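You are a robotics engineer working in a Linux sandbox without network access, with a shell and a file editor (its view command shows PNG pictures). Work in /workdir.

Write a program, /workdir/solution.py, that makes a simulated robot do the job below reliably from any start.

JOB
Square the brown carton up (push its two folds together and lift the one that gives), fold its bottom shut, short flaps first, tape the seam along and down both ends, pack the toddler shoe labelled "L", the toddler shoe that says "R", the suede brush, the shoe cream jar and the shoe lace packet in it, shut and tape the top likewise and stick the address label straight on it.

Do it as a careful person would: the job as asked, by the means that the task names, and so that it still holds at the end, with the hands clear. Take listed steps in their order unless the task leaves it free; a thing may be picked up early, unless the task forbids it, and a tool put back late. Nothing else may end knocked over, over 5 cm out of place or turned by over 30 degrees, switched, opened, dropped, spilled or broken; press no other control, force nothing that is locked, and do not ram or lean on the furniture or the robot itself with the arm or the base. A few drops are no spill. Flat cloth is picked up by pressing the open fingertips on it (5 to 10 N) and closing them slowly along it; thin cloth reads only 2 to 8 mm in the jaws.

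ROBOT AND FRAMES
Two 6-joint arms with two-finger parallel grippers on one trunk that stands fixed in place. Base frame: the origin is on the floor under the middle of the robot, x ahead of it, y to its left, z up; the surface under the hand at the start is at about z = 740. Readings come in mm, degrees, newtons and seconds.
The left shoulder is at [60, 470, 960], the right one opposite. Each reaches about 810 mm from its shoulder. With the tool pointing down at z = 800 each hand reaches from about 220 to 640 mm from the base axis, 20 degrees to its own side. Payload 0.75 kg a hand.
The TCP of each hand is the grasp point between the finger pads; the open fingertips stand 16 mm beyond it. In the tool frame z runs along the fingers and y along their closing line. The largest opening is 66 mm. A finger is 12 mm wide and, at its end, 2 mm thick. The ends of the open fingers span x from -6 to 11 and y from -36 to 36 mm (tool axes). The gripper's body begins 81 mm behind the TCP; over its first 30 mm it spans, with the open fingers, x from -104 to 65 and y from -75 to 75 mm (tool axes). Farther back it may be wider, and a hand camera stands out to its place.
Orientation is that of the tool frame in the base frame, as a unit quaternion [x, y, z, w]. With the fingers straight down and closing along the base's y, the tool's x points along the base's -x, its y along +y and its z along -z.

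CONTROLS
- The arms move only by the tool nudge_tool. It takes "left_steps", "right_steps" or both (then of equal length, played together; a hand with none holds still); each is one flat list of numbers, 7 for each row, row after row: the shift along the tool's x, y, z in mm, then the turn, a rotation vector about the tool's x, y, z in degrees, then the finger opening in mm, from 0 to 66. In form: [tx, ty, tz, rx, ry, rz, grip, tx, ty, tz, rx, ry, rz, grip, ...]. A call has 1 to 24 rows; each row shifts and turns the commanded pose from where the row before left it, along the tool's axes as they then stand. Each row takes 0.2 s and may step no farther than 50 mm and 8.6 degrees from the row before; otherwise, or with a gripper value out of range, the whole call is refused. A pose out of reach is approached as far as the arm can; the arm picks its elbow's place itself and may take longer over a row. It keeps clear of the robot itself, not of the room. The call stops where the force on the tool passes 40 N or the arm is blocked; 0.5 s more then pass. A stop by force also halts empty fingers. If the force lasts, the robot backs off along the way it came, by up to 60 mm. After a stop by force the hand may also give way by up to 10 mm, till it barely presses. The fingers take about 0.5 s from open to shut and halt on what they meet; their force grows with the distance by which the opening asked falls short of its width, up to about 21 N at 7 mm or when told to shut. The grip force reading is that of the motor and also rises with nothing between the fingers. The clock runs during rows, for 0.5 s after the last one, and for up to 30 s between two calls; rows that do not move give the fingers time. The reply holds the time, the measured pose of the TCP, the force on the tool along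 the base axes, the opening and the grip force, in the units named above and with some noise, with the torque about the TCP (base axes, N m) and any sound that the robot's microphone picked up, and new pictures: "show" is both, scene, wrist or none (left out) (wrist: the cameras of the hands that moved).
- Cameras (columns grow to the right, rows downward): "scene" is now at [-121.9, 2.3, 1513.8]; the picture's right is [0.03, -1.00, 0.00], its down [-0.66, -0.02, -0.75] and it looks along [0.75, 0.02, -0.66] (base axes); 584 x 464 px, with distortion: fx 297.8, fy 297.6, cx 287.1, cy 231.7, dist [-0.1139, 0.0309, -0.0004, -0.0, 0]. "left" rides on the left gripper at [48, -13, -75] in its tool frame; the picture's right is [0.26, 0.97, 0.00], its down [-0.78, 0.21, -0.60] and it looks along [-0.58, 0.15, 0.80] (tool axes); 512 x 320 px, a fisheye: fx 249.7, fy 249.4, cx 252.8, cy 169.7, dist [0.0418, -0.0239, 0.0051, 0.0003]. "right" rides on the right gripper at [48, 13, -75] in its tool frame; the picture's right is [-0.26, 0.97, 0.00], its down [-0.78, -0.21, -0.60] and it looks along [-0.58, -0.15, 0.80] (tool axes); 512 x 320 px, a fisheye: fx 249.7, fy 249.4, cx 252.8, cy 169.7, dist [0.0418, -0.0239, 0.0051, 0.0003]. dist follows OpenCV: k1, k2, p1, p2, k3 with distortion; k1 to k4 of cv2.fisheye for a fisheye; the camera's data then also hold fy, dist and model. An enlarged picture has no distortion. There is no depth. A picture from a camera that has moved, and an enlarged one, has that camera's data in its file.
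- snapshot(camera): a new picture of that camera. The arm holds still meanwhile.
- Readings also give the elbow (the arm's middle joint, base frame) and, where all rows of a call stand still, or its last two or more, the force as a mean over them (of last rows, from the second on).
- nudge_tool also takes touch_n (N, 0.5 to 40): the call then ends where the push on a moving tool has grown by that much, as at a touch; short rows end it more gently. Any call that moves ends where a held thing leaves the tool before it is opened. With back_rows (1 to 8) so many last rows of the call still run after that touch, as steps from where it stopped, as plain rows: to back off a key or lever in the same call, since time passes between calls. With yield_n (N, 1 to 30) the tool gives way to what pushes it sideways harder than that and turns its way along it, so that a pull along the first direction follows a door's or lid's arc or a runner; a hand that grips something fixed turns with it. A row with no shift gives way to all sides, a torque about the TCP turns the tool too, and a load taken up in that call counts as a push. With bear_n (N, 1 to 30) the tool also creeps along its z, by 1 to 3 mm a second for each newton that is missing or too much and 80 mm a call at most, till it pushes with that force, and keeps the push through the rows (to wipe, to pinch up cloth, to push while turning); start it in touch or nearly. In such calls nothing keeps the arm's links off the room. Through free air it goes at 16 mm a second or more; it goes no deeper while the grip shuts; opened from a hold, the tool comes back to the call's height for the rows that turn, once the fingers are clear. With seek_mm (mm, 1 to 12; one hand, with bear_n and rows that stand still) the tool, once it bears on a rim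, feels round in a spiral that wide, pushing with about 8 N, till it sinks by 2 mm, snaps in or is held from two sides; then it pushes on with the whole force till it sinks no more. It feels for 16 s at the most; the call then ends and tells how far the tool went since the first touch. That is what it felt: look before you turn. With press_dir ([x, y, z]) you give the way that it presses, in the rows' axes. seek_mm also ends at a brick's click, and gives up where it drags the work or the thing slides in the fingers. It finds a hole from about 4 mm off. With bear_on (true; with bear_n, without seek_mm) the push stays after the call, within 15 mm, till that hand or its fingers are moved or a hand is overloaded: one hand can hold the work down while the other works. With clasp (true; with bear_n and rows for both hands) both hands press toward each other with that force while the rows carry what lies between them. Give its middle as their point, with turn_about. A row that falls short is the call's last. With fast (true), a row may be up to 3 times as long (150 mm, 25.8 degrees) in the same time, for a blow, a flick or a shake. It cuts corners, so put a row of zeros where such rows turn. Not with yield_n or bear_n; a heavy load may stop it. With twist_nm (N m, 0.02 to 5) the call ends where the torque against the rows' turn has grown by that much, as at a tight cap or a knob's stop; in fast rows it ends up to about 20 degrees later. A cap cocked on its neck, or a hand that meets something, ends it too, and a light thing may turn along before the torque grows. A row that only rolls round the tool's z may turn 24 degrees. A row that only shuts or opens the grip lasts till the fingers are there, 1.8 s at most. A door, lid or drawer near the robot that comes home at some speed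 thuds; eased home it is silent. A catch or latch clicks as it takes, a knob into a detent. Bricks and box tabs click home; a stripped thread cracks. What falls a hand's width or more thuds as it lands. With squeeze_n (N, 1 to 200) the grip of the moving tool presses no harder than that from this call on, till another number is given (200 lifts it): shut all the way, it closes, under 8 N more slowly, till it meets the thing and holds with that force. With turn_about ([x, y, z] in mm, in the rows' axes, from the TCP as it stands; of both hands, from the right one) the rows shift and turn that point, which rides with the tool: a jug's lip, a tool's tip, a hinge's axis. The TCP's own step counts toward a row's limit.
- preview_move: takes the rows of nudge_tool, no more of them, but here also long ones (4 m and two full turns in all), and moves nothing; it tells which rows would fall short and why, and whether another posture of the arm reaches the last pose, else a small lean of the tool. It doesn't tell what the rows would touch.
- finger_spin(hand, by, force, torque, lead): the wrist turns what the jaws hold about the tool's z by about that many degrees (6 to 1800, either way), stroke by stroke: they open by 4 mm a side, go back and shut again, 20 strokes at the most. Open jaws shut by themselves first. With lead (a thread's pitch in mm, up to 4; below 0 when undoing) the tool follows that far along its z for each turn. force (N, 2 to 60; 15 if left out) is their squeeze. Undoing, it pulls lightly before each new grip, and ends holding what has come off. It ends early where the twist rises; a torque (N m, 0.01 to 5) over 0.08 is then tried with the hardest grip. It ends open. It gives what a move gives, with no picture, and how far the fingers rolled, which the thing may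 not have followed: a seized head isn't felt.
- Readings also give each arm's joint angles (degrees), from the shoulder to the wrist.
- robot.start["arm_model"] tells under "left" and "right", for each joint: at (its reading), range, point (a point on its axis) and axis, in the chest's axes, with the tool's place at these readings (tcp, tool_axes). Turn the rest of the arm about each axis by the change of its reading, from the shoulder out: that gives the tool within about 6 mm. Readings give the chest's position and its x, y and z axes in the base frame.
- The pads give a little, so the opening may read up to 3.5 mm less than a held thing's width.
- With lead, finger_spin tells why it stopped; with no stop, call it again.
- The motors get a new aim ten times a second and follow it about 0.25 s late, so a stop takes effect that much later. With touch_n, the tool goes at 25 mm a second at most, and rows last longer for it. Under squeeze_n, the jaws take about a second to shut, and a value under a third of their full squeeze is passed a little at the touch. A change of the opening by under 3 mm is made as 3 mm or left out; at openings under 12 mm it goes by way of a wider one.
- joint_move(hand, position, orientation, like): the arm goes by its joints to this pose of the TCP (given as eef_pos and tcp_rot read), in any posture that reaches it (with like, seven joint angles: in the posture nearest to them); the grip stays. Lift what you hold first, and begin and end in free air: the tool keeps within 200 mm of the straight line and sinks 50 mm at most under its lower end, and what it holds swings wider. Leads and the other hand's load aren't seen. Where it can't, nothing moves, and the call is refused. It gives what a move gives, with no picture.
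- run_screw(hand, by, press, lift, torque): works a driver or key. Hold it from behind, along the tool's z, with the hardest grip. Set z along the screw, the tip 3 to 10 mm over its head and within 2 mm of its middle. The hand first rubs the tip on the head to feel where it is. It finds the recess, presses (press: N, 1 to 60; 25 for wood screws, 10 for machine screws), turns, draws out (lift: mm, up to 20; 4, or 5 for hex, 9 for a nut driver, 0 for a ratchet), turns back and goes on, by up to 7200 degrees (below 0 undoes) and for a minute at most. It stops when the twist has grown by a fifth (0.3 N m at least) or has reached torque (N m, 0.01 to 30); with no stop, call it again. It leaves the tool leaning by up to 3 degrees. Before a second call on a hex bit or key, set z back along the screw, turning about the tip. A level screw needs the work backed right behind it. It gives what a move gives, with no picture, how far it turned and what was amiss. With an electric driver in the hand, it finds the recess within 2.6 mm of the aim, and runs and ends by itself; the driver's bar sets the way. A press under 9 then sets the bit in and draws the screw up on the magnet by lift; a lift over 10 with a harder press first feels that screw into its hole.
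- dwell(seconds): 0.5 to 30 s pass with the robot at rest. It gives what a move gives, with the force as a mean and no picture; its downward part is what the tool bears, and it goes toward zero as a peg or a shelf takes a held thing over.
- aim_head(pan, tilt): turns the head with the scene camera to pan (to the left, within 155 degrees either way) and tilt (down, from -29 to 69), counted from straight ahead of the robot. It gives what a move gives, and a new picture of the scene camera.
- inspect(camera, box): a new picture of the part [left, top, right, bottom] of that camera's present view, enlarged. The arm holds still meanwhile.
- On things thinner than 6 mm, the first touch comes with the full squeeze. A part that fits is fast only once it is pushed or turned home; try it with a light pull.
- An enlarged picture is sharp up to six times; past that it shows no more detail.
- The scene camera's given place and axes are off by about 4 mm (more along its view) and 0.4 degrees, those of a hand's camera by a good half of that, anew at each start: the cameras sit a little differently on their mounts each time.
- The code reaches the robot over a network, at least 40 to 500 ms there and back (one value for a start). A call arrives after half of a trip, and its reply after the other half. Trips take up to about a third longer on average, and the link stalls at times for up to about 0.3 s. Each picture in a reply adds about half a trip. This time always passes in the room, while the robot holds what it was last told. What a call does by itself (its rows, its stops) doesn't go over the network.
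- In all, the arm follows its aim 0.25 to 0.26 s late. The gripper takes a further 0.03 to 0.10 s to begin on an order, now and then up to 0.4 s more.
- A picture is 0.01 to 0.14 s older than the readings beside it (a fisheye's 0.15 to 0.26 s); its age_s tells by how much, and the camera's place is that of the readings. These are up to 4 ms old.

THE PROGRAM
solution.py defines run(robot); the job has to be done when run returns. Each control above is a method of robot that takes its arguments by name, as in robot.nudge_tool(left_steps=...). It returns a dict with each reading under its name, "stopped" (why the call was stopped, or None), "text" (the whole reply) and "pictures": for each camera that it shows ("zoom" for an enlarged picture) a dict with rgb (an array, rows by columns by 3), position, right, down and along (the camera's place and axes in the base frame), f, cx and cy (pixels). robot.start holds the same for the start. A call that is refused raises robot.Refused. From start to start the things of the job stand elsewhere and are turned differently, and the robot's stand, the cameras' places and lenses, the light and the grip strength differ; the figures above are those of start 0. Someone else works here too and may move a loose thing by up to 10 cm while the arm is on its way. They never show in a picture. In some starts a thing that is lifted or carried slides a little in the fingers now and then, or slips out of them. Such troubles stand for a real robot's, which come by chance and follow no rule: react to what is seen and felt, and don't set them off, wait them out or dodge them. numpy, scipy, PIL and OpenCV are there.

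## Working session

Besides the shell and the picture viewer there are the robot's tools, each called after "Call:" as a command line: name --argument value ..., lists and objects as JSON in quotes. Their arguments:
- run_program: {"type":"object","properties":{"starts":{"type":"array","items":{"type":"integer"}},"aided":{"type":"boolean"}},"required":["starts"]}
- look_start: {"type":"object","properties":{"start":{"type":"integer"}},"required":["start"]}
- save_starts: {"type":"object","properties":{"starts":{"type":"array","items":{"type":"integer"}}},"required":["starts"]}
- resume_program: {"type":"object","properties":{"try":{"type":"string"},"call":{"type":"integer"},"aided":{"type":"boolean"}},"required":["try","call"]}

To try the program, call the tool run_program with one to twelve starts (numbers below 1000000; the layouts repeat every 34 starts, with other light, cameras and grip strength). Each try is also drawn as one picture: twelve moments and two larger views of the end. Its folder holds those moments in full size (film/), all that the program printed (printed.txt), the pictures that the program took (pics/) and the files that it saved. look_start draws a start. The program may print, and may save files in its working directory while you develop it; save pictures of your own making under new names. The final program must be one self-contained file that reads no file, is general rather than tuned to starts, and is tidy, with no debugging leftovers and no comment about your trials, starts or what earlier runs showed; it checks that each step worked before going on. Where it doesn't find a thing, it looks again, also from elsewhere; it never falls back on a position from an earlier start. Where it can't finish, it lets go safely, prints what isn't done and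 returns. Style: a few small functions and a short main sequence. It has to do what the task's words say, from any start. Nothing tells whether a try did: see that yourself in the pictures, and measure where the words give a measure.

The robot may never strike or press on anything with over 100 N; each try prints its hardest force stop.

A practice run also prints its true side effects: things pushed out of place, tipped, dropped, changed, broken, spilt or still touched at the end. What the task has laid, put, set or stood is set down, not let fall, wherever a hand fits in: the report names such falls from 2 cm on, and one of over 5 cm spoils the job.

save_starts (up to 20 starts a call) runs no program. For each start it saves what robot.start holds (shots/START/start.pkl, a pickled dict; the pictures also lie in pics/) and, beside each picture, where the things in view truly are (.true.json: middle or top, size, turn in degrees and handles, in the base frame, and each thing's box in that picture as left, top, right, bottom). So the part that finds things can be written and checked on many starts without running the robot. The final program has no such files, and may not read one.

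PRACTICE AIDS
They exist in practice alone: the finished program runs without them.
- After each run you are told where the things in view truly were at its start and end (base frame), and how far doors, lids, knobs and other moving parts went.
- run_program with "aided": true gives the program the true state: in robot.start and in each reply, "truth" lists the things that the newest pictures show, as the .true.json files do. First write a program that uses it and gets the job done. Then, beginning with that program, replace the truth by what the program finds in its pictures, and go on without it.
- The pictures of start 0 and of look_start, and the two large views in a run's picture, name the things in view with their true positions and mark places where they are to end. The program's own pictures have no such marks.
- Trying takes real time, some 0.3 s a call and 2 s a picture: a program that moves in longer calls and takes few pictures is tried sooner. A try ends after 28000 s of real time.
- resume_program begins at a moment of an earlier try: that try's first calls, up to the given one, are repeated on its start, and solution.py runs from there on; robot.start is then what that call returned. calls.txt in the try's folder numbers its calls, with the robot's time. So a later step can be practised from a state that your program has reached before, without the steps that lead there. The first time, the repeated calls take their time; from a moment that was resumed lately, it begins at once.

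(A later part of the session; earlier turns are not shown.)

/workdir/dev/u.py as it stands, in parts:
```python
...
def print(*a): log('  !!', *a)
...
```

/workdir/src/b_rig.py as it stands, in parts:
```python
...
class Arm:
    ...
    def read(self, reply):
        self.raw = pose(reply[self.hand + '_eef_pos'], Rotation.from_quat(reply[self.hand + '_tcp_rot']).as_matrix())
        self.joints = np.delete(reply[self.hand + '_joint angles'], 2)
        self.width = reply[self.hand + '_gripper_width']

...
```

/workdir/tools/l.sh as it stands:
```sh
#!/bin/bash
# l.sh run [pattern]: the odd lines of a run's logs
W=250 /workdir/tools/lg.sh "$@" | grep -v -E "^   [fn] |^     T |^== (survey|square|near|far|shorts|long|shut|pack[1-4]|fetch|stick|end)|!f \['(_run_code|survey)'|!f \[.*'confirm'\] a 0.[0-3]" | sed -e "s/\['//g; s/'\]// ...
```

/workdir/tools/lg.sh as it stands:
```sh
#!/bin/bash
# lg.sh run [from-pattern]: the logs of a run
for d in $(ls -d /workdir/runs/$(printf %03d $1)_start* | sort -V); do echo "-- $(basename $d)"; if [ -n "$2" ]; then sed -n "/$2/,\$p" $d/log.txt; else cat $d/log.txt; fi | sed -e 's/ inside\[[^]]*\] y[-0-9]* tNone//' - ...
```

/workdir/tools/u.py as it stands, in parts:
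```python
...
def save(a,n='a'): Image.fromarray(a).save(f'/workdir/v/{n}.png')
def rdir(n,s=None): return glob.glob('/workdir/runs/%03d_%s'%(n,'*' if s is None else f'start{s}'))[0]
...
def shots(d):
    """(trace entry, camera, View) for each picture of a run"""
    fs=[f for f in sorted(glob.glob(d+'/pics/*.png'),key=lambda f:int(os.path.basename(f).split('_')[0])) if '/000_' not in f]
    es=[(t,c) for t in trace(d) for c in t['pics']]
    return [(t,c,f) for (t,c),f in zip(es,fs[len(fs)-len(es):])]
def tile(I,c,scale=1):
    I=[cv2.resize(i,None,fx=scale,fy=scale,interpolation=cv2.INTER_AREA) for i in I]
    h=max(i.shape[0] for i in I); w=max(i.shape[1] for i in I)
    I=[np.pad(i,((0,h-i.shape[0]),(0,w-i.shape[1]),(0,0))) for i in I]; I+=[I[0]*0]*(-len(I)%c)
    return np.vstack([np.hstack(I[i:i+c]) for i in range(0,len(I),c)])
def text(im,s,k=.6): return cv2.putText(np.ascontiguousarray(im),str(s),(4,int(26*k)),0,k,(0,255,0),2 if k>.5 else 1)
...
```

Call:
run_program --starts '[40,52,63,51,44,70,99,61]' --aided true

```text
start 40: the program ran to its end; ended at 1035 s after 537 calls; force stops 5, the hardest at 43 N; side effects: none; picture: runs/083_start40/film.png
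truly, at the start (base frame, mm): brown carton middle [395.0, 35.0, 742.0], turned -105.0 degrees; toddler shoe middle [336.0, 232.0, 762.0], turned -6.0 degrees; brown carton inside top [352.0, 46.0, 828.0], turned -105.0 degrees; toddler shoe middle [511.0, 264.0, 762.0], turned 8.0 degrees; suede brush middle [564.0, 72.0, 754.0], turned 70.0 degrees; shoe cream jar middle [408.0, 382.0, 759.0], turned -106.0 degrees; shoe lace packet middle [690.0, 264.0, 751.0], turned 150.0 degrees; address label middle [557.0, -560.0, 815.0], turned -104.0 degrees; brown carton back wall middle [352.0, -130.0, 752.0], turned to 178.0 degrees (shut 90.0, open 0.0); brown carton back bottom flap middle [261.0, -106.0, 752.0], turned to 0.0 degrees (shut 90.0, open 0.0); brown carton back top flap middle [442.0, -154.0, 752.0], turned to 0.0 degrees (shut 90.0, open 0.0); brown carton left bottom flap middle [317.0, 92.0, 749.0], turned to 0.0 degrees (shut 90.0, open 0.0); brown carton left wall middle [404.0, 69.0, 749.0], turned to 2.0 degrees (shut 90.0, open 0.0); brown carton front bottom flap middle [304.0, 59.0, 742.0], turned to 0.0 degrees (shut 90.0, open 0.0); brown carton front top flap middle [486.0, 11.0, 742.0], turned to 0.0 degrees (shut 90.0, open 0.0); brown carton left top flap middle [491.0, 46.0, 749.0], turned to 0.0 degrees (shut 90.0, open 0.0)
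truly, at the end (base frame, mm): brown carton middle [363.0, -104.0, 792.0], turned 153.0 degrees; suede brush middle [345.0, 11.0, 761.0], turned -27.0 degrees; address label middle [557.0, -560.0, 815.0], turned -104.0 degrees; fan grille middle [398.0, 708.0, 752.0], turned -90.0 degrees; red tape gun middle [458.0, -301.0, 769.0], turned -8.0 degrees; timer knob middle [483.0, 658.0, 750.0], turned -140.0 degrees; label feeder middle [582.0, -566.0, 777.0], turned -104.0 degrees; shoe nozzle middle [534.0, 731.0, 789.0], turned -82.0 degrees
truly, parts that move: brown carton back wall turns from 90 (shut) to 0 (open) degrees: 178 at the start, 84.4 to 178 on the way, 92.3 at the end; brown carton back bottom flap turns from 90 (shut) to 0 (open) degrees: 0 at the start, -2.5 to 90.3 on the way, 90 at the end; brown carton back top flap turns from 90 (shut) to 0 (open) degrees: 0 at the start, 0 to 90.3 on the way, 90.3 at the end; brown carton left bottom flap turns from 90 (shut) to 0 (open) degrees: 0 at the start, 0 to 118.9 on the way, 89.7 at the end; brown carton left wall turns from 90 (shut) to 0 (open) degrees: 2 at the start, 2 to 95.6 on the way, 87.7 at the end; brown carton front bottom flap turns from 90 (shut) to 0 (open) degrees: 0 at the start, -1.8 to 90.3 on the way, 90 at the end; brown carton front top flap turns from 90 (shut) to 0 (open) degrees: 0 at the start, -2.8 to 90.4 on the way, 90.2 at the end; brown carton left top flap turns from 90 (shut) to 0 (open) degrees: 0 at the start, 0 to 118.4 on the way, 90 at the end

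start 52: the program ran to its end; ended at 189 s after 115 calls; force stops 0; side effects: none; picture: runs/083_start52/film.png
truly, at the start (base frame, mm): toddler shoe middle [316.0, 316.0, 762.0], turned 21.0 degrees; brown carton inside top [400.0, 16.0, 828.0], turned -101.0 degrees; toddler shoe middle [344.0, 214.0, 762.0], turned -2.0 degrees; suede brush middle [655.0, 150.0, 754.0], turned 149.0 degrees; shoe cream jar middle [483.0, 209.0, 759.0], turned -144.0 degrees; shoe lace packet middle [584.0, 358.0, 751.0], turned 87.0 degrees; address label middle [444.0, -560.0, 815.0], turned -98.0 degrees; brown carton left bottom flap middle [362.0, 59.0, 749.0], turned to 0.0 degrees (shut 90.0, open 0.0); brown carton left wall middle [450.0, 41.0, 749.0], turned to 2.0 degrees (shut 90.0, open 0.0); brown carton front bottom flap middle [351.0, 25.0, 742.0], turned to 0.0 degrees (shut 90.0, open 0.0); brown carton back bottom flap middle [318.0, -141.0, 752.0], turned to 0.0 degrees (shut 90.0, open 0.0); brown carton left top flap middle [538.0, 24.0, 749.0], turned to 0.0 degrees (shut 90.0, open 0.0); brown carton back wall middle [410.0, -160.0, 752.0], turned to 178.0 degrees (shut 90.0, open 0.0); brown carton front top flap middle [535.0, -12.0, 742.0], turned to 0.0 degrees (shut 90.0, open 0.0); brown carton back top flap middle [502.0, -178.0, 752.0], turned to 0.0 degrees (shut 90.0, open 0.0)
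truly, at the end (base frame, mm): brown carton middle [326.0, -76.0, 876.0], turned -29.0 degrees; toddler shoe middle [316.0, 316.0, 762.0], turned 21.0 degrees; brown carton inside top [367.0, 0.0, 921.0], turned -29.0 degrees; toddler shoe middle [344.0, 214.0, 762.0], turned -2.0 degrees; suede brush middle [655.0, 150.0, 754.0], turned 149.0 degrees; shoe cream jar middle [483.0, 209.0, 759.0], turned -144.0 degrees; shoe lace packet middle [584.0, 358.0, 751.0], turned 87.0 degrees; address label middle [444.0, -560.0, 815.0], turned -98.0 degrees; red tape gun middle [411.0, -396.0, 769.0], turned 6.0 degrees; label feeder middle [470.0, -563.0, 777.0], turned -98.0 degrees; fan grille middle [398.0, 708.0, 752.0], turned -90.0 degrees; timer knob middle [483.0, 658.0, 750.0], turned -140.0 degrees; brown carton front bottom flap middle [325.0, -77.0, 970.0], turned to -1.3 degrees (shut 90.0, open 0.0); shoe nozzle middle [534.0, 731.0, 789.0], turned -82.0 degrees
truly, parts that move: brown carton left bottom flap turns from 90 (shut) to 0 (open) degrees: 0 at the start, 0 to 66.6 on the way, 34.2 at the end; brown carton left wall turns from 90 (shut) to 0 (open) degrees: 2 at the start, 2 to 96.3 on the way, 85.3 at the end; brown carton front bottom flap turns from 90 (shut) to 0 (open) degrees: 0 at the start, -1.4 to 0.2 on the way, -1.3 at the end; brown carton back bottom flap turns from 90 (shut) to 0 (open) degrees: 0 at the start, -3.9 to 0.1 on the way, -2.3 at the end; brown carton left top flap turns from 90 (shut) to 0 (open) degrees: 0 at the start, 0 to 0 on the way, 0 at the end; brown carton back wall turns from 90 (shut) to 0 (open) degrees: 178 at the start, 83.7 to 178 on the way, 94.7 at the end; brown carton front top flap turns from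 90 (shut) to 0 (open) degrees: 0 at the start, 0 to 0 on the way, 0 at the end; brown carton back top flap turns from 90 (shut) to 0 (open) degrees: 0 at the start, 0 to 0.3 on the way, 0.3 at the end

start 63: the program ran to its end; ended at 267 s after 166 calls; force stops 0; side effects: none; picture: runs/083_start63/film.png
truly, at the start (base frame, mm): toddler shoe middle [348.0, 482.0, 762.0], turned -11.0 degrees; brown carton inside top [380.0, 196.0, 828.0], turned -85.0 degrees; toddler shoe middle [586.0, 264.0, 762.0], turned 94.0 degrees; suede brush middle [485.0, 428.0, 754.0], turned 140.0 degrees; shoe cream jar middle [406.0, 583.0, 759.0], turned 140.0 degrees; shoe lace packet middle [600.0, 451.0, 751.0], turned 154.0 degrees; address label middle [394.0, -378.0, 815.0], turned -116.0 degrees; brown carton back bottom flap middle [347.0, 23.0, 752.0], turned to 0.0 degrees (shut 90.0, open 0.0); brown carton back wall middle [440.0, 31.0, 752.0], turned to 178.0 degrees (shut 90.0, open 0.0); brown carton front bottom flap middle [331.0, 192.0, 742.0], turned to 0.0 degrees (shut 90.0, open 0.0); brown carton left bottom flap middle [332.0, 227.0, 749.0], turned to 0.0 degrees (shut 90.0, open 0.0); brown carton back top flap middle [534.0, 40.0, 752.0], turned to 0.0 degrees (shut 90.0, open 0.0); red tape gun middle [456.0, -154.0, 769.0], turned -1.0 degrees; brown carton left wall middle [421.0, 235.0, 749.0], turned to 2.0 degrees (shut 90.0, open 0.0); brown carton left top flap middle [511.0, 244.0, 749.0], turned to 0.0 degrees (shut 90.0, open 0.0)
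truly, at the end (base frame, mm): brown carton middle [389.0, 217.0, 742.0], turned -87.0 degrees; toddler shoe middle [348.0, 482.0, 762.0], turned -11.0 degrees; brown carton inside top [345.0, 214.0, 828.0], turned -87.0 degrees; toddler shoe middle [586.0, 264.0, 762.0], turned 94.0 degrees; suede brush middle [498.0, 420.0, 754.0], turned 145.0 degrees; shoe cream jar middle [406.0, 583.0, 759.0], turned 140.0 degrees; shoe lace packet middle [600.0, 451.0, 751.0], turned 154.0 degrees; address label middle [394.0, -378.0, 815.0], turned -116.0 degrees; label feeder middle [418.0, -389.0, 777.0], turned -116.0 degrees; brown carton left bottom flap middle [298.0, 247.0, 749.0], turned to -0.9 degrees (shut 90.0, open 0.0); brown carton left wall middle [387.0, 252.0, 749.0], turned to 2.0 degrees (shut 90.0, open 0.0); middle side bar middle [570.0, -578.0, 760.0], turned -90.0 degrees; brown carton front bottom flap middle [296.0, 211.0, 742.0], turned to 0.9 degrees (shut 90.0, open 0.0); brown carton left top flap middle [477.0, 257.0, 748.0], turned to 0.2 degrees (shut 90.0, open 0.0); top side bar middle [570.0, -638.0, 759.0], turned -90.0 degrees
truly, parts that move: brown carton back bottom flap turns from 90 (shut) to 0 (open) degrees: 0 at the start, -1.5 to 0 on the way, -0.9 at the end; brown carton back wall turns from 90 (shut) to 0 (open) degrees: 178 at the start, 176.4 to 178 on the way, 178 at the end; brown carton front bottom flap turns from 90 (shut) to 0 (open) degrees: 0 at the start, 0 to 2 on the way, 0.9 at the end; brown carton left bottom flap turns from 90 (shut) to 0 (open) degrees: 0 at the start, -1.6 to 0 on the way, -0.9 at the end; brown carton back top flap turns from 90 (shut) to 0 (open) degrees: 0 at the start, -0.3 to 0.2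 on the way, -0.3 at the end; brown carton left wall turns from 90 (shut) to 0 (open) degrees: 2 at the start, 2 to 3.6 on the way, 2 at the end; brown carton left top flap turns from 90 (shut) to 0 (open) degrees: 0 at the start, -3 to 0.2 on the way, 0.2 at the end; brown carton front top flap turns from 90 (shut) to 0 (open) degrees: 0 at the start, 0 to 3.5 on the way, 0 at the end

start 51: the program ran to its end; ended at 578 s after 318 calls; force stops 4, the hardest at 40 N; side effects: none; picture: runs/083_start51/film.png
truly, at the start (base frame, mm): toddler shoe middle [472.0, 487.0, 762.0], turned -13.0 degrees; brown carton inside top [442.0, 161.0, 828.0], turned -83.0 degrees; toddler shoe middle [789.0, 498.0, 762.0], turned -165.0 degrees; suede brush middle [712.0, 224.0, 754.0], turned -114.0 degrees; shoe cream jar middle [647.0, 489.0, 759.0], turned 27.0 degrees; shoe lace packet middle [510.0, 348.0, 751.0], turned -4.0 degrees; address label middle [565.0, -377.0, 815.0], turned -82.0 degrees; brown carton back bottom flap middle [415.0, -13.0, 752.0], turned to 0.0 degrees (shut 90.0, open 0.0); brown carton front bottom flap middle [393.0, 155.0, 742.0], turned to 0.0 degrees (shut 90.0, open 0.0); brown carton back wall middle [508.0, -1.0, 752.0], turned to 178.0 degrees (shut 90.0, open 0.0); brown carton left bottom flap middle [393.0, 191.0, 749.0], turned to 0.0 degrees (shut 90.0, open 0.0); brown carton left wall middle [482.0, 202.0, 749.0], turned to 2.0 degrees (shut 90.0, open 0.0); brown carton back top flap middle [601.0, 10.0, 752.0], turned to 0.0 degrees (shut 90.0, open 0.0); brown carton front top flap middle [580.0, 179.0, 742.0], turned to 0.0 degrees (shut 90.0, open 0.0); brown carton left top flap middle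 [571.0, 213.0, 749.0], turned to 0.0 degrees (shut 90.0, open 0.0); red tape gun middle [587.0, -212.0, 769.0], turned -2.0 degrees
truly, at the end (base frame, mm): brown carton middle [342.0, -90.0, 876.0], turned -27.0 degrees; toddler shoe middle [472.0, 487.0, 762.0], turned -13.0 degrees; brown carton inside top [380.0, -12.0, 921.0], turned -27.0 degrees; toddler shoe middle [789.0, 498.0, 762.0], turned -165.0 degrees; suede brush middle [712.0, 224.0, 754.0], turned -114.0 degrees; shoe cream jar middle [647.0, 489.0, 759.0], turned 27.0 degrees; shoe lace packet middle [506.0, 355.0, 751.0], turned 5.0 degrees; address label middle [565.0, -377.0, 815.0], turned -82.0 degrees; label feeder middle [591.0, -373.0, 777.0], turned -82.0 degrees
truly, parts that move: brown carton back bottom flap turns from 90 (shut) to 0 (open) degrees: 0 at the start, -2.5 to 90.3 on the way, 90.1 at the end; brown carton front bottom flap turns from 90 (shut) to 0 (open) degrees: 0 at the start, -2.1 to 90.3 on the way, 90.2 at the end; brown carton back wall turns from 90 (shut) to 0 (open) degrees: 178 at the start, 88.8 to 178 on the way, 92.3 at the end; brown carton left bottom flap turns from 90 (shut) to 0 (open) degrees: 0 at the start, 0 to 113.8 on the way, 89.9 at the end; brown carton left wall turns from 90 (shut) to 0 (open) degrees: 2 at the start, 2 to 91.2 on the way, 87.7 at the end; brown carton back top flap turns from 90 (shut) to 0 (open) degrees: 0 at the start, -1 to 1.8 on the way, -1 at the end; brown carton front top flap turns from 90 (shut) to 0 (open) degrees: 0 at the start, -2 to 7.7 on the way, 0.9 at the end; brown carton left top flap turns from 90 (shut) to 0 (open) degrees: 0 at the start, 0 to 0 on the way, -0 at the end

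start 44: the program ran to its end; ended at 722 s after 440 calls; force stops 5, the hardest at 44 N; side effects: none; picture: runs/083_start44/film.png
truly, at the start (base frame, mm): brown carton middle [441.0, 0.0, 742.0], turned -90.0 degrees; toddler shoe middle [371.0, 285.0, 762.0], turned 0.0 degrees; brown carton inside top [396.0, 0.0, 828.0], turned -90.0 degrees; toddler shoe middle [371.0, 195.0, 762.0], turned 0.0 degrees; suede brush middle [623.0, 100.0, 754.0], turned 63.0 degrees; shoe cream jar middle [675.0, 202.0, 759.0], turned -39.0 degrees; shoe lace packet middle [554.0, 365.0, 751.0], turned -57.0 degrees; address label middle [511.0, -550.0, 815.0], turned -90.0 degrees; brown carton back bottom flap middle [347.0, -170.0, 752.0], turned to 0.0 degrees (shut 90.0, open 0.0); brown carton back wall middle [441.0, -170.0, 752.0], turned to 178.0 degrees (shut 90.0, open 0.0); brown carton left bottom flap middle [351.0, 35.0, 749.0], turned to 0.0 degrees (shut 90.0, open 0.0); brown carton left wall middle [441.0, 35.0, 749.0], turned to 2.0 degrees (shut 90.0, open 0.0); brown carton front bottom flap middle [347.0, 0.0, 742.0], turned to 0.0 degrees (shut 90.0, open 0.0); brown carton back top flap middle [535.0, -170.0, 752.0], turned to 0.0 degrees (shut 90.0, open 0.0); brown carton left top flap middle [531.0, 35.0, 749.0], turned to 0.0 degrees (shut 90.0, open 0.0); brown carton front top flap middle [535.0, 0.0, 742.0], turned to 0.0 degrees (shut 90.0, open 0.0)
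truly, at the end (base frame, mm): brown carton middle [347.0, -108.0, 792.0], turned 154.0 degrees; toddler shoe middle [406.0, -80.0, 769.0], turned -31.0 degrees; brown carton inside top [386.0, -30.0, 748.0], turned 154.0 degrees; toddler shoe middle [441.0, -18.0, 769.0], turned 152.0 degrees; suede brush middle [623.0, 100.0, 754.0], turned 63.0 degrees; shoe cream jar middle [353.0, 38.0, 766.0], turned -75.0 degrees; shoe lace packet middle [302.0, -44.0, 758.0], turned 155.0 degrees; address label middle [511.0, -550.0, 815.0], turned -90.0 degrees; label feeder middle [537.0, -550.0, 777.0], turned -90.0 degrees; red tape gun middle [471.0, -353.0, 769.0], turned -11.0 degrees; fan grille middle [448.0, 708.0, 752.0], turned -90.0 degrees; brown carton front top flap middle [348.0, -107.0, 886.0], turned to 0.9 degrees (shut 90.0, open 0.0); timer knob middle [533.0, 658.0, 750.0], turned -140.0 degrees
truly, parts that move: brown carton back bottom flap turns from 90 (shut) to 0 (open) degrees: 0 at the start, -2.5 to 90.3 on the way, 90.1 at the end; brown carton back wall turns from 90 (shut) to 0 (open) degrees: 178 at the start, 88.3 to 178 on the way, 92.3 at the end; brown carton left bottom flap turns from 90 (shut) to 0 (open) degrees: 0 at the start, -0.2 to 117.8 on the way, 89.9 at the end; brown carton left wall turns from 90 (shut) to 0 (open) degrees: 2 at the start, 2 to 91.7 on the way, 87.7 at the end; brown carton front bottom flap turns from 90 (shut) to 0 (open) degrees: 0 at the start, -2 to 90.3 on the way, 90.1 at the end; brown carton back top flap turns from 90 (shut) to 0 (open) degrees: 0 at the start, -2.7 to 3.4 on the way, -1.5 at the end; brown carton left top flap turns from 90 (shut) to 0 (open) degrees: 0 at the start, 0 to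 0 on the way, 0 at the end; brown carton front top flap turns from 90 (shut) to 0 (open) degrees: 0 at the start, -2.8 to 4.3 on the way, 0.9 at the end

start 70: the program ran to its end; ended at 1260 s after 625 calls; force stops 0; side effects: none; picture: runs/083_start70/film.png
truly, at the start (base frame, mm): brown carton middle [345.0, 90.0, 742.0], turned -76.0 degrees; toddler shoe middle [372.0, 405.0, 762.0], turned -15.0 degrees; brown carton inside top [302.0, 79.0, 828.0], turned -76.0 degrees; toddler shoe middle [340.0, 291.0, 762.0], turned -21.0 degrees; suede brush middle [561.0, 193.0, 754.0], turned 132.0 degrees; shoe cream jar middle [507.0, 426.0, 759.0], turned 123.0 degrees; shoe lace packet middle [598.0, 303.0, 751.0], turned 82.0 degrees; address label middle [431.0, -477.0, 815.0], turned -77.0 degrees; brown carton back bottom flap middle [294.0, -97.0, 752.0], turned to 0.0 degrees (shut 90.0, open 0.0); brown carton back wall middle [385.0, -76.0, 752.0], turned to 178.0 degrees (shut 90.0, open 0.0); brown carton front bottom flap middle [254.0, 68.0, 742.0], turned to 0.0 degrees (shut 90.0, open 0.0); brown carton left bottom flap middle [250.0, 103.0, 749.0], turned to 0.0 degrees (shut 90.0, open 0.0); brown carton left wall middle [337.0, 124.0, 749.0], turned to 2.0 degrees (shut 90.0, open 0.0); brown carton back top flap middle [476.0, -54.0, 752.0], turned to 0.0 degrees (shut 90.0, open 0.0); brown carton left top flap middle [425.0, 145.0, 749.0], turned to 0.0 degrees (shut 90.0, open 0.0); brown carton front top flap middle [437.0, 112.0, 742.0], turned to 0.0 degrees (shut 90.0, open 0.0)
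truly, at the end (base frame, mm): brown carton middle [363.0, -84.0, 792.0], turned 150.0 degrees; suede brush middle [318.0, -28.0, 761.0], turned -25.0 degrees; shoe lace packet middle [341.0, 18.0, 758.0], turned 150.0 degrees; address label middle [401.0, -58.0, 845.0], turned -119.0 degrees; label feeder middle [456.0, -471.0, 777.0], turned -77.0 degrees; red tape gun middle [477.0, -283.0, 769.0], turned -7.0 degrees
truly, parts that move: brown carton back bottom flap turns from 90 (shut) to 0 (open) degrees: 0 at the start, -2.6 to 90.2 on the way, 90 at the end; brown carton back wall turns from 90 (shut) to 0 (open) degrees: 178 at the start, 88.4 to 178 on the way, 92.3 at the end; brown carton front bottom flap turns from 90 (shut) to 0 (open) degrees: 0 at the start, -1.9 to 90.3 on the way, 90 at the end; brown carton left bottom flap turns from 90 (shut) to 0 (open) degrees: 0 at the start, 0 to 118.7 on the way, 89.7 at the end; brown carton left wall turns from 90 (shut) to 0 (open) degrees: 2 at the start, 2 to 91.6 on the way, 87.7 at the end; brown carton back top flap turns from 90 (shut) to 0 (open) degrees: 0 at the start, -0.6 to 90.3 on the way, 90.1 at the end; brown carton left top flap turns from 90 (shut) to 0 (open) degrees: 0 at the start, 0 to 121.8 on the way, 90 at the end; brown carton front top flap turns from 90 (shut) to 0 (open) degrees: 0 at the start, -1.7 to 90.3 on the way, 90.2 at the end

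start 99: the program ran to its end; ended at 874 s after 507 calls; force stops 5, the hardest at 45 N; side effects: none; picture: runs/083_start99/film.png
truly, at the start (base frame, mm): brown carton middle [349.0, 163.0, 742.0], turned -75.0 degrees; toddler shoe middle [356.0, 356.0, 762.0], turned 7.0 degrees; brown carton inside top [306.0, 151.0, 828.0], turned -75.0 degrees; toddler shoe middle [528.0, 272.0, 762.0], turned 4.0 degrees; suede brush middle [695.0, 307.0, 754.0], turned 32.0 degrees; shoe cream jar middle [345.0, 466.0, 759.0], turned -153.0 degrees; shoe lace packet middle [527.0, 447.0, 751.0], turned 57.0 degrees; address label middle [613.0, -485.0, 815.0], turned -57.0 degrees; brown carton back wall middle [393.0, -2.0, 752.0], turned to 178.0 degrees (shut 90.0, open 0.0); brown carton back bottom flap middle [303.0, -26.0, 752.0], turned to 0.0 degrees (shut 90.0, open 0.0); brown carton back top flap middle [484.0, 23.0, 752.0], turned to 0.0 degrees (shut 90.0, open 0.0); brown carton front bottom flap middle [259.0, 138.0, 742.0], turned to 0.0 degrees (shut 90.0, open 0.0); brown carton left wall middle [340.0, 197.0, 749.0], turned to 2.0 degrees (shut 90.0, open 0.0); brown carton left bottom flap middle [253.0, 173.0, 749.0], turned to 0.0 degrees (shut 90.0, open 0.0); brown carton front top flap middle [440.0, 187.0, 742.0], turned to 0.0 degrees (shut 90.0, open 0.0); brown carton left top flap middle [427.0, 220.0, 749.0], turned to 0.0 degrees (shut 90.0, open 0.0)
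truly, at the end (base frame, mm): brown carton middle [357.0, -99.0, 792.0], turned 152.0 degrees; suede brush middle [345.0, 12.0, 761.0], turned 153.0 degrees; address label middle [613.0, -485.0, 815.0], turned -57.0 degrees; red tape gun middle [422.0, -276.0, 769.0], turned 8.0 degrees
truly, parts that move: brown carton back wall turns from 90 (shut) to 0 (open) degrees: 178 at the start, 84.7 to 178 on the way, 92.3 at the end; brown carton back bottom flap turns from 90 (shut) to 0 (open) degrees: 0 at the start, -2.6 to 90.3 on the way, 90 at the end; brown carton back top flap turns from 90 (shut) to 0 (open) degrees: 0 at the start, -0.5 to 90.3 on the way, 90.3 at the end; brown carton front bottom flap turns from 90 (shut) to 0 (open) degrees: 0 at the start, -1.8 to 90.3 on the way, 90 at the end; brown carton left wall turns from 90 (shut) to 0 (open) degrees: 2 at the start, 2 to 95.3 on the way, 87.7 at the end; brown carton left bottom flap turns from 90 (shut) to 0 (open) degrees: 0 at the start, 0 to 117.1 on the way, 89.7 at the end; brown carton front top flap turns from 90 (shut) to 0 (open) degrees: 0 at the start, -2.2 to 90.3 on the way, 90.2 at the end; brown carton left top flap turns from 90 (shut) to 0 (open) degrees: 0 at the start, -0.1 to 120.6 on the way, 90 at the end

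start 61: the program ran to its end; ended at 1215 s after 692 calls; force stops 0; side effects: none; picture: runs/083_start61/film.png
truly, at the start (base frame, mm): brown carton middle [290.0, 147.0, 742.0], turned -79.0 degrees; toddler shoe middle [334.0, 442.0, 762.0], turned 8.0 degrees; brown carton inside top [246.0, 138.0, 828.0], turned -79.0 degrees; toddler shoe middle [390.0, 352.0, 762.0], turned 10.0 degrees; suede brush middle [433.0, 541.0, 754.0], turned -50.0 degrees; shoe cream jar middle [568.0, 262.0, 759.0], turned 17.0 degrees; shoe lace packet middle [618.0, 420.0, 751.0], turned 128.0 degrees; address label middle [556.0, -433.0, 815.0], turned -81.0 degrees; brown carton back wall middle [323.0, -20.0, 752.0], turned to 178.0 degrees (shut 90.0, open 0.0); brown carton back bottom flap middle [231.0, -38.0, 752.0], turned to 0.0 degrees (shut 90.0, open 0.0); brown carton back top flap middle [415.0, -1.0, 752.0], turned to 0.0 degrees (shut 90.0, open 0.0); brown carton front bottom flap middle [198.0, 129.0, 742.0], turned to 0.0 degrees (shut 90.0, open 0.0); brown carton left wall middle [283.0, 181.0, 749.0], turned to 2.0 degrees (shut 90.0, open 0.0); brown carton left bottom flap middle [195.0, 164.0, 749.0], turned to 0.0 degrees (shut 90.0, open 0.0); brown carton front top flap middle [382.0, 165.0, 742.0], turned to 0.0 degrees (shut 90.0, open 0.0); brown carton left top flap middle [371.0, 199.0, 749.0], turned to 0.0 degrees (shut 90.0, open 0.0)
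truly, at the end (base frame, mm): brown carton middle [395.0, -92.0, 792.0], turned 154.0 degrees; suede brush middle [345.0, -39.0, 761.0], turned 150.0 degrees; shoe lace packet middle [367.0, 7.0, 758.0], turned -25.0 degrees; address label middle [403.0, -50.0, 845.0], turned -116.0 degrees; red tape gun middle [402.0, -244.0, 769.0], turned 9.0 degrees; label feeder middle [582.0, -429.0, 777.0], turned -81.0 degrees; middle side bar middle [570.0, -628.0, 760.0], turned -90.0 degrees
truly, parts that move: brown carton back wall turns from 90 (shut) to 0 (open) degrees: 178 at the start, 88.7 to 178 on the way, 92.3 at the end; brown carton back bottom flap turns from 90 (shut) to 0 (open) degrees: 0 at the start, -2.5 to 90.3 on the way, 90 at the end; brown carton back top flap turns from 90 (shut) to 0 (open) degrees: 0 at the start, -1 to 90.3 on the way, 90.1 at the end; brown carton front bottom flap turns from 90 (shut) to 0 (open) degrees: 0 at the start, -2.1 to 90.3 on the way, 90 at the end; brown carton left wall turns from 90 (shut) to 0 (open) degrees: 2 at the start, 2 to 91.3 on the way, 87.7 at the end; brown carton left bottom flap turns from 90 (shut) to 0 (open) degrees: 0 at the start, 0 to 115.7 on the way, 89.7 at the end; brown carton front top flap turns from 90 (shut) to 0 (open) degrees: 0 at the start, -1.7 to 90.3 on the way, 90.2 at the end; brown carton left top flap turns from 90 (shut) to 0 (open) degrees: 0 at the start, 0 to 121.6 on the way, 89.9 at the end
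```

```bash
cd /workdir; tools/l.sh 83 2>&1 | grep -v -E "^ > (pick|carry)|^ ~ $|^ ~ tints [0-9]+ [0-9]+$|confirm a 0.[5-9]" | sed -e 's/; the commanded pose is now.*//' -e 's/stopped in row/row/' -e 's/the force on the tool passed its limit/force/' | uniq | cut -c1-170
```

```text
-- 083_start40
 > slide_flat (394 39 -15) (385 19 0)
 !f square_up:look_at_carton a 0.88 (385 22 -1) moved 18 err [-1.2 4.8 -0.3]
== stand 98 t 186.9
 > shift_gun (439 -356 17) (456 -293 -7)
 !n shift_gun gun (456 -293 -7) moved 65 err [-4.2 2.3 1. ]
 ~ [1 -1 0 0] | | r(25) | | [5 0 -3 1] | | rrr | rrr | | [4 0 -4 0] | | r | | S | [4 0 -3 0]
 ~ tints 59 54 54 55 53 51 53 52 49 48 48 47 48
== tape1 193 t 400.4
== flip 212 t 442.6
 > draw_in packet
 > draw_in brush
 in box [(' shoe', -41, -50, -23, 0), (' shoe', 35, -50, -23, 0), ('brush', 3, 64, -31, 0), ('m jar', -63, 52, -26, 0), ('acket', 52, 71, -34, 0)]
== pack5 376 t 709.3
 ~ [0 -1 0 0] | | r(24) | r | [3 0 -1 1] | | rrr | rrr | | [3 0 -2 0] | | r | | S | [3 0 -2 0]
 ~ tints 58 57 57 56 54 54 54 55 54 52 51 50 51
== tape2 463 t 906.5
 #475 STOP dev_g:carry:settle:move row 2 (left hand): force at 41 N
 !! fetch the label: row 2 (left hand): force at 41 N
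 #488 STOP in_reach:dev_g:carry:move row 5 (left hand): force at 40 N
 !! fetch the label: row 5 (left hand): force at 40 N
 #501 STOP in_reach:dev_g:carry:move row 5 (left hand): force at 40 N
 !! fetch the label: row 5 (left hand): force at 40 N
 #515 STOP dev_g:carry:settle:move row 2 (left hand): force at 43 N
 !! fetch the label: row 2 (left hand): force at 43 N
 #529 STOP dev_g:carry:settle:move row 2 (left hand): force at 42 N
 !! fetch the label: row 2 (left hand): force at 42 N
GAVE UP fetch
-- 083_start44
== stand 90 t 154.2
 > shift_gun (455 -395 5) (471 -354 -11)
 !n shift_gun gun (471 -354 -11) moved 43 err [-1. -1.2 1.5]
 ~ [7 -9 -5 0] | | [6 -8 -3 0]
 !! tape the bottom: the tape gun has slid toward the fingertips
 ~ [3 0 -2 0] | | r(24) | r | [7 0 -4 1] | | rr | rrr | | [4 3 -3 0] | | r | | S | [5 4 -2 0]
 ~ tints 58 55 54 53 51 49 48 43 41 41 39 34 36
== tape1 213 t 391.0
== flip 229 t 427.9
 #267 STOP attempt:pack_one:go:swing stopped (left hand): the held thing left the tool
 !! pack the second thing: stopped (left hand): the held thing left the tool
 !n take_stock other shoe (398 173 84) new err [ 0.2 -2.5 -6.5]
 !n look_closely other shoe (433 219 81) moved 57 err [-0.4 -0.2 -1.1]
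 !! pack the second thing: the other shoe is not where it was
 !n take_stock other shoe (440 222 76) moved 7 err [ 3.5 -7.1 -6.1]
 > draw_in jar
 #380 STOP dev_g:carry:settle:move row 2 (left hand): force at 44 N
 !! pack the fifth thing: row 2 (left hand): force at 44 N
 #393 STOP in_reach:dev_g:carry:move row 5 (left hand): force at 40 N
 !! pack the fifth thing: row 5 (left hand): force at 40 N
 #406 STOP in_reach:dev_g:carry:move row 5 (left hand): force at 40 N
 !! pack the fifth thing: row 5 (left hand): force at 40 N
 #419 STOP in_reach:dev_g:carry:move row 5 (left hand): force at 40 N
 !! pack the fifth thing: row 5 (left hand): force at 40 N
 #432 STOP in_reach:dev_g:carry:move row 5 (left hand): force at 40 N
 !! pack the fifth thing: row 5 (left hand): force at 40 N
GAVE UP pack5
-- 083_start51
== stand 97 t 164.3
 !f sink_shorts:unmoved a 0.55 (392 -11 62) moved 7 err [ 4.4 -15. -0. ] [ 0 50 0 50] sh -0.4
 !n look_closely gun (587 -208 -1) moved 21 err [0.2 3.9 0.9]
 > shift_gun (587 -208 -1) (462 -243 7)
 !n shift_gun gun (462 -243 7) moved 130 err [ 0.9 -0.7 -0.1]
 ~ [0 -3 -3 0] | | r(24) | | [3 -2 -5 1] | | rrr | rrrr | | [1 0 -4 0] | | r | | S | [2 0 -4 0]
 !! tape the bottom: a part of the seam is without tape
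 #246 STOP roll_tape:dev_roll:roll:move row 6 (right hand): force at 40 N
 #247 STOP put_gun:dev_roll:roll:move row 4 (right hand): force at 40 N
 #248 STOP put_gun:dev_roll:roll:move row 4 (right hand): force at 40 N
 #249 STOP put_gun:dev_roll:roll:move row 4 (right hand): force at 40 N
 !! tape the bottom: row 6 (right hand): force at 40 N
 !f carry:unmoved a 0.46 (320 30 68) moved 1 err [-0.5 3.2 0.5] [47 85 47 85] sh -3.2
 !! tape the bottom: the gun is not where it was
 !! tape the bottom: not to be found: gun
GAVE UP tape1
-- 083_start52
 !f true_up:look_at_carton a 0.83 (446 17 -11) moved 3 err [ 1.3 6.1 -0.1] [0 0 0 0] sh -2.3
 !! stand the carton bottom up: the carton does not stand
 !! stand the carton bottom up: the carton is not to be seen as it should be
GAVE UP stand
-- 083_start61
 > slide_flat (289 146 11) (415 156 15)
 !f square_up:look_at_carton a 0.84 (411 157 15) moved 122 err [-0.5 -0.4 0.3]
 !! square the carton up: the folds do not give
== stand 146 t 241.5
 !f fold_right_long:unmoved a 0.44 (355 0 68) moved 10 err [-10.2 1.4 5.5] [ 0 68 0 75] sh 1.2
 !n look_closely gun (406 -245 10) moved 18 err [ 1.9 0.5 -0.2]
 > shift_gun (406 -245 10) (451 -222 2)
 !n shift_gun gun (451 -222 2) moved 50 err [-0.1 -0.6 0.8]
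 ~ [1 0 -1 0] | | r(24) | | [3 1 -1 1] | | rrr | rrr | r | [3 3 -1 0] | | r | | S | [4 3 0 0]
 !! tape the bottom: a part of the seam is without tape
 > shift_gun (453 -219 2) (493 -218 2)
 !n shift_gun gun (493 -218 2) moved 39 err [ 1.8 -1.6 0.9]
 ~ [0 0 -1 0] | | r(24) | | [3 0 -2 1] | | rrr | rrr | | [3 2 -2 0] | | r | r | S | [4 2 -1 0]
 ~ tints 57 56 56 55 54 53 55 55 54 53 52 53 51
== tape1 320 t 578.6
== flip 341 t 619.0
 in box [(' shoe', -38, -50, -23, 0), (' shoe', 38, -48, -23, 0), ('brush', -61, 67, -31, 0), ('m jar', 60, 55, -26, 0), ('acket', -10, 67, -34, 0)]
== pack5 463 t 781.8
 ~ [1 0 -1 0] | | r(24) | | [4 1 -1 0] | | rrr | rrr | | [3 3 -1 0] | | r | | S | [4 3 0 0]
 !! tape the top: a part of the seam is without tape
 ~ [1 1 0 0] | | r(24) | | [4 3 -1 1] | | rrr | rrr | | [4 5 -1 0] | | r | | S | [5 4 0 0]
 ~ tints 58 60 59 56 58 54 57 56 53 53 53 51 53
== tape2 620 t 1094.9
 !f in_reach:look_at_carton a 0.82 (430 -11 64) moved 48 err [-0.3 -2.1 -0.1] [90 90 90 90] sh 2.4
== label 673 t 1183.5
 > shift_gun (493 -212 2) (406 -245 10)
 !n shift_gun gun (406 -245 10) moved 92 err [ 4.6 -1.9 0.8]
== home 688 t 1208.7
-- 083_start63
 > slide_flat (425 202 5) (400 212 0)
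 !f square_up:look_at_carton a 0.85 (406 209 0) moved 20 err [ 1.1 2.2 -0.2]
 !! square the carton up: the folds do not give
 > slide_flat (403 194 1) (400 214 0)
 !f square_up:look_at_carton a 0.86 (406 209 -1) moved 15 err [ 1. 1.8 -0.1]
 !! square the carton up: the folds do not give
 > slide_flat (402 193 1) (400 213 0)
 !f square_up:look_at_carton a 0.86 (405 208 -1) moved 16 err [1.3 2. 0.3]
 #111 STOP attempt:square_up:lift_fold:move row 10 (right hand): the arm was blocked
 !! square the carton up: row 10 (right hand): the arm was blocked
 > slide_flat (399 273 0) (400 233 0)
 !f square_up:look_at_carton a 0.87 (395 236 0) moved 37 err [ 1.8 2.3 -0.6]
 #132 STOP attempt:square_up:lift_fold:move row 10 (right hand): the arm was blocked
 !! square the carton up: row 10 (right hand): the arm was blocked
 > slide_flat (389 299 1) (400 239 0)
 !f slide_flat:unmoved a 0.80 (400 294 -2) moved 11 err [17.5 -2.2 -3.8]
 !f square_up:look_at_carton a 0.87 (395 245 0) moved 53 err [ 2.1 1.6 -0.5]
 !! square the carton up: the folds do not give
GAVE UP square
-- 083_start70
 > slide_flat (343 89 14) (400 49 5)
 !f square_up:look_at_carton a 0.89 (395 54 6) moved 62 err [-1.1 -0.1 0.3]
== stand 109 t 202.4
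 ~ [1 0 -1 1] | | r(24) | | [6 -1 -6 1] | | rrr | rrrr | | [3 2 -3 0] | | r | | S | [3 3 -2 0]
 !! tape the bottom: a part of the seam is without tape
 ~ [0 -2 -1 1] | | r(24) | | [4 -4 -6 1] | | rrr | rrr | | [2 0 -4 0] | | r | | S | [3 0 -4 0]
 !! tape the bottom: a part of the seam is without tape
 ~ [2 -25 -11 0] | [0 -21 -8 0]
 !! tape the bottom: the tape gun has slid toward the fingertips
 ~ [1 1 0 1] | | r(24) | | [5 0 -4 1] | | rrr | rrrr | | [3 3 -3 0] | | r | | S | [4 3 -2 0]
 ~ tints 44 42 40 38 33 31 29 25 20 13 7 3 5
== tape1 341 t 721.4
== flip 362 t 767.5
 in box [(' shoe', -33, -47, -23, 0), (' shoe', 38, -45, -23, 0), ('brush', -59, 65, -31, 0), ('m jar', 61, 58, -26, 0), ('acket', -8, 67, -34, 0)]
== pack5 485 t 959.7
 ~ [2 0 -1 1] | | rr(24) | | [5 -1 -6 0] | | rr | rrr | | [4 1 -2 0] | | r | | S | [10 2 1 0]
 ~ tints 54 52 51 48 45 39 37 34 28 24 13 5 4
== tape2 575 t 1164.0
== label 619 t 1248.7
== home 621 t 1253.0
-- 083_start99
 > slide_flat (349 160 15) (430 100 -5)
 !f square_up:look_at_carton a 0.85 (427 103 -4) moved 97 err [ 1. -1.6 0.1]
 !f true_up:look_at_carton a 0.53 (434 108 -6) moved 1 err [1.4 5.5 0.1] [ 0 50 0 0] sh -2.0
== stand 107 t 175.6
 !f fold_right_long:unmoved a 0.33 (342 -20 69) moved 35 err [-22.2 27.2 9.1] [ 0 68 0 75] sh -3.5
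 ~ [0 -1 -2 0] | | r(24) | | [3 -1 -6 1] | | rrr | rrrr | | [1 0 -5 0] | | r | | S | [2 0 -6 0]
 ~ tints 53 45 41 34 27 21 16 7 4 9 16 20 23
== tape1 201 t 362.3
== flip 220 t 399.7
 !n take_stock shoe (587 277 101) moved 60 err [1.5 1. 1.4]
 > draw_in brush
 in box [(' shoe', -36, -46, -23, 0), (' shoe', 36, -50, -23, 0), ('brush', 6, 61, -31, 0), ('m jar', -56, 55, -26, 0), ('acket', 54, 69, -34, 0)]
== pack5 344 t 575.3
 ~ [2 -3 -4 0] | | rr(24) | | [4 0 -3 2] | | rrr | rrr | | [2 0 -4 0] | | r | | S | [3 0 -4 0]
 ~ tints 53 49 42 34 28 20 14 6 6 9 16 21 21
== tape2 433 t 761.0
 #443 STOP dev_g:carry:settle:move row 2 (left hand): force at 40 N
 !! fetch the label: row 2 (left hand): force at 40 N
 #457 STOP dev_g:carry:settle:move row 2 (left hand): force at 40 N
 !! fetch the label: row 2 (left hand): force at 40 N
 #471 STOP dev_g:carry:settle:move row 2 (left hand): force at 42 N
 !! fetch the label: row 2 (left hand): force at 42 N
 #485 STOP dev_g:carry:settle:move row 2 (left hand): force at 45 N
 !! fetch the label: row 2 (left hand): force at 45 N
 #499 STOP dev_g:carry:settle:move row 2 (left hand): force at 40 N
 !! fetch the label: row 2 (left hand): force at 40 N
GAVE UP fetch
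```

```bash
cd /workdir; for s in 40 44 51 61 70 99; do echo $s $(grep -E "^   ~ tints [-0-9]+ [-0-9]+$" runs/083_start$s/log.txt | sed 's/   ~ tints //' | paste -sd'|'); done; python3 tools/tv.py 83 51 176 190 | cut -c1-150; python3 tools/tv.py 83 51 232 252 | cut -c1-210; python3 - <<'E'
exec(open('/workdir/tools/u.py').read())
I=[]
for s,k in (('51',(0,1)),('61',(0,1,4,5)),('70',(0,1,2,3))):
    L=[(e,c,f) for e,c,f in shots(rdir(83,s)) if e.get('tag')=='tape_on']
    for i in k:
        e,c,f=L[i]; im=np.array(Image.open(f).convert('RGB')); im=cv2.resize(im,None,fx=.62,fy=.62,interpolation=cv2.INTER_AREA) if c=='zoom' else im[:288,60:422]; I.append(text(im,f"{s} {e['n']}"))
save(tile(I,4)); print(len(I))
E
```

```text
40 63 60|55 55|69 64|58 59
44 48 46|62 66
51 43 1|51 56
61 61 0|55 56|59 58|53 53|71 4|50 52|65 64|48 48
70 42 0|44 47|40 1|47 51|39 36|47 52|41 37|64 64
99 43 41|54 59|50 47|65 62
176 nudge ook_closely/dev_f/snap |l [339 4 922] off [2 -5 13] F [-2 1 11] q3 96 q5 56 |r [485 -288 926] off [0 0 0] F [-1 1 -5] q3 102 q5 46 Fb=90 Kb=
177 joint gun/grasp_gun/go/swing |r [364 -268 841] off [1 2 1] F [6 6 -4] q3 137 q5 21   
178 nudge eam/take_gun/grasp_gun |r [386 -265 810] off [1 0 0] F [-6 -4 4] q3 134 q5 19   
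179 nudge eam/take_gun/grasp_gun |r [416 -261 768] off [-1 0 1] F [-4 -3 4] q3 129 q5 18   
180 nudge e_gun/grasp_gun/settle   
181 nudge ake_gun/grasp_gun/jaws   
182 nudge seam/take_gun/lift_gun |r [423 -260 917] off [-1 -2 -4] F [-11 -6 -6] q3 77 q5 93   
183 nudge seam/take_gun/lift_gun |r [548 -83 1156] off [1 -1 4] F [-15 -8 -12] q3 48 q5 59   
184 nudge /check_hold/dev_f/snap Fb=90 Kb=90 Lb=90 Lw=88 Rb=90 [345, -82, 876] y-26 t90  
185 nudge oll_tape/dev_roll/roll |r [570 -96 1075] off [1 0 -2] F [1 1 0] q3 62 q5 50   
186 nudge _seam/roll_tape/settle   
187 nudge _seam/roll_tape/settle   
188 nudge oll_tape/dev_roll/roll |r [552 -81 1103] off [10 -11 -1] F [-11 -10 -9] q3 55 q5 59  rip 
189 nudge oll_tape/dev_roll/roll |r [521 -74 1145] off [1 -1 0] F [14 8 2] q3 65 q5 46   
190 nudge /check_hold/dev_f/snap Fb=90 Kb=90 Lb=90 Lw=88 Rb=90 [341, -82, 876] y-26 t89  
232 joint t_gun/look_at/go/swing |l [353 1 922] off [4 -3 14] F [-4 4 10] q3 96 q5 54 |r [484 -285 926] off [1 1 1] F [2 0 4] q3 102 q5 45   
233 nudge ook_closely/dev_f/snap Fb=90 Kb=90 Lb=90 Lw=88 Rb=90 [360, -90, 876] y-24 t90  
234 joint gun/grasp_gun/go/swing |r [364 -265 841] off [1 1 0] F [6 6 -4] q3 137 q5 21   
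235 nudge eam/take_gun/grasp_gun |r [386 -262 810] off [-1 1 0] F [-6 -4 4] q3 134 q5 19   
236 nudge e_gun/grasp_gun/settle   
237 nudge eam/take_gun/grasp_gun |r [416 -259 768] off [0 1 0] F [-5 -3 5] q3 128 q5 18   
238 nudge ake_gun/grasp_gun/jaws   
239 nudge seam/take_gun/lift_gun |r [423 -257 917] off [0 -2 -3] F [-10 -5 -3] q3 76 q5 93   
240 nudge seam/take_gun/lift_gun |r [563 -82 1156] off [-1 2 0] F [-16 -9 -11] q3 38 q5 64   
241 nudge /check_hold/dev_f/snap Fb=90 Kb=90 Lb=90 Lw=88 Rb=90 [360, -91, 876] y-24 t90  
242 nudge oll_tape/dev_roll/roll |r [586 -92 1076] off [1 -1 -2] F [4 1 0] q3 51 q5 58   
243 nudge _seam/roll_tape/settle   
244 nudge _seam/roll_tape/settle   
245 nudge oll_tape/dev_roll/roll |r [568 -79 1104] off [12 -11 -1] F [-14 -10 -11] q3 39 q5 68  rip 
246 nudge oll_tape/dev_roll/roll |l [353 1 922] off [1 -5 13] F [-1 1 1] q3 96 q5 54 |r [536 -73 1147] off [49 -15 -77] F [-15 -7 -9] q3 44 q5 62  snap stopped in row 6 (right hand): the force on the tool passe
247 nudge put_gun/dev_roll/roll |l [354 -2 935] off [0 0 1] F [0 1 0] q3 95 q5 54 |r [530 -70 1194] off [ 52 -12 -135] F [1 0 -1] q3 47 q5 60   stopped in row 4 (right hand): the force on the tool passed its li
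248 nudge put_gun/dev_roll/roll |l [354 -3 935] off [0 0 0] F [1 1 0] q3 95 q5 54 |r [530 -70 1194] off [ 51 -10 -147] F [-3 0 -3] q3 49 q5 58   stopped in row 4 (right hand): the force on the tool passed its l
249 nudge put_gun/dev_roll/roll |l [354 -3 935] off [0 0 0] F [0 1 0] q3 95 q5 54 |r [530 -70 1194] off [ 47 -8 -161] F [-6 -2 -5] q3 52 q5 56   stopped in row 4 (right hand): the force on the tool passed its l
250 nudge attempt/withdraw |l [363 37 981] off [-1 -1 12] F [7 -6 -3] q3 99 q5 58 |r [577 -78 1033] off [0 0 0] F [-3 -1 -3] q3 52 q5 56   
251 nudge attempt/withdraw |l [363 37 1031] off [-2 1 12] F [0 -1 -4] q3 96 q5 59   
252 joint withdraw/park/go/swing |l [297 490 1075] off [-1 -1 1] F [8 0 3] q3 116 q5 83   
10
```

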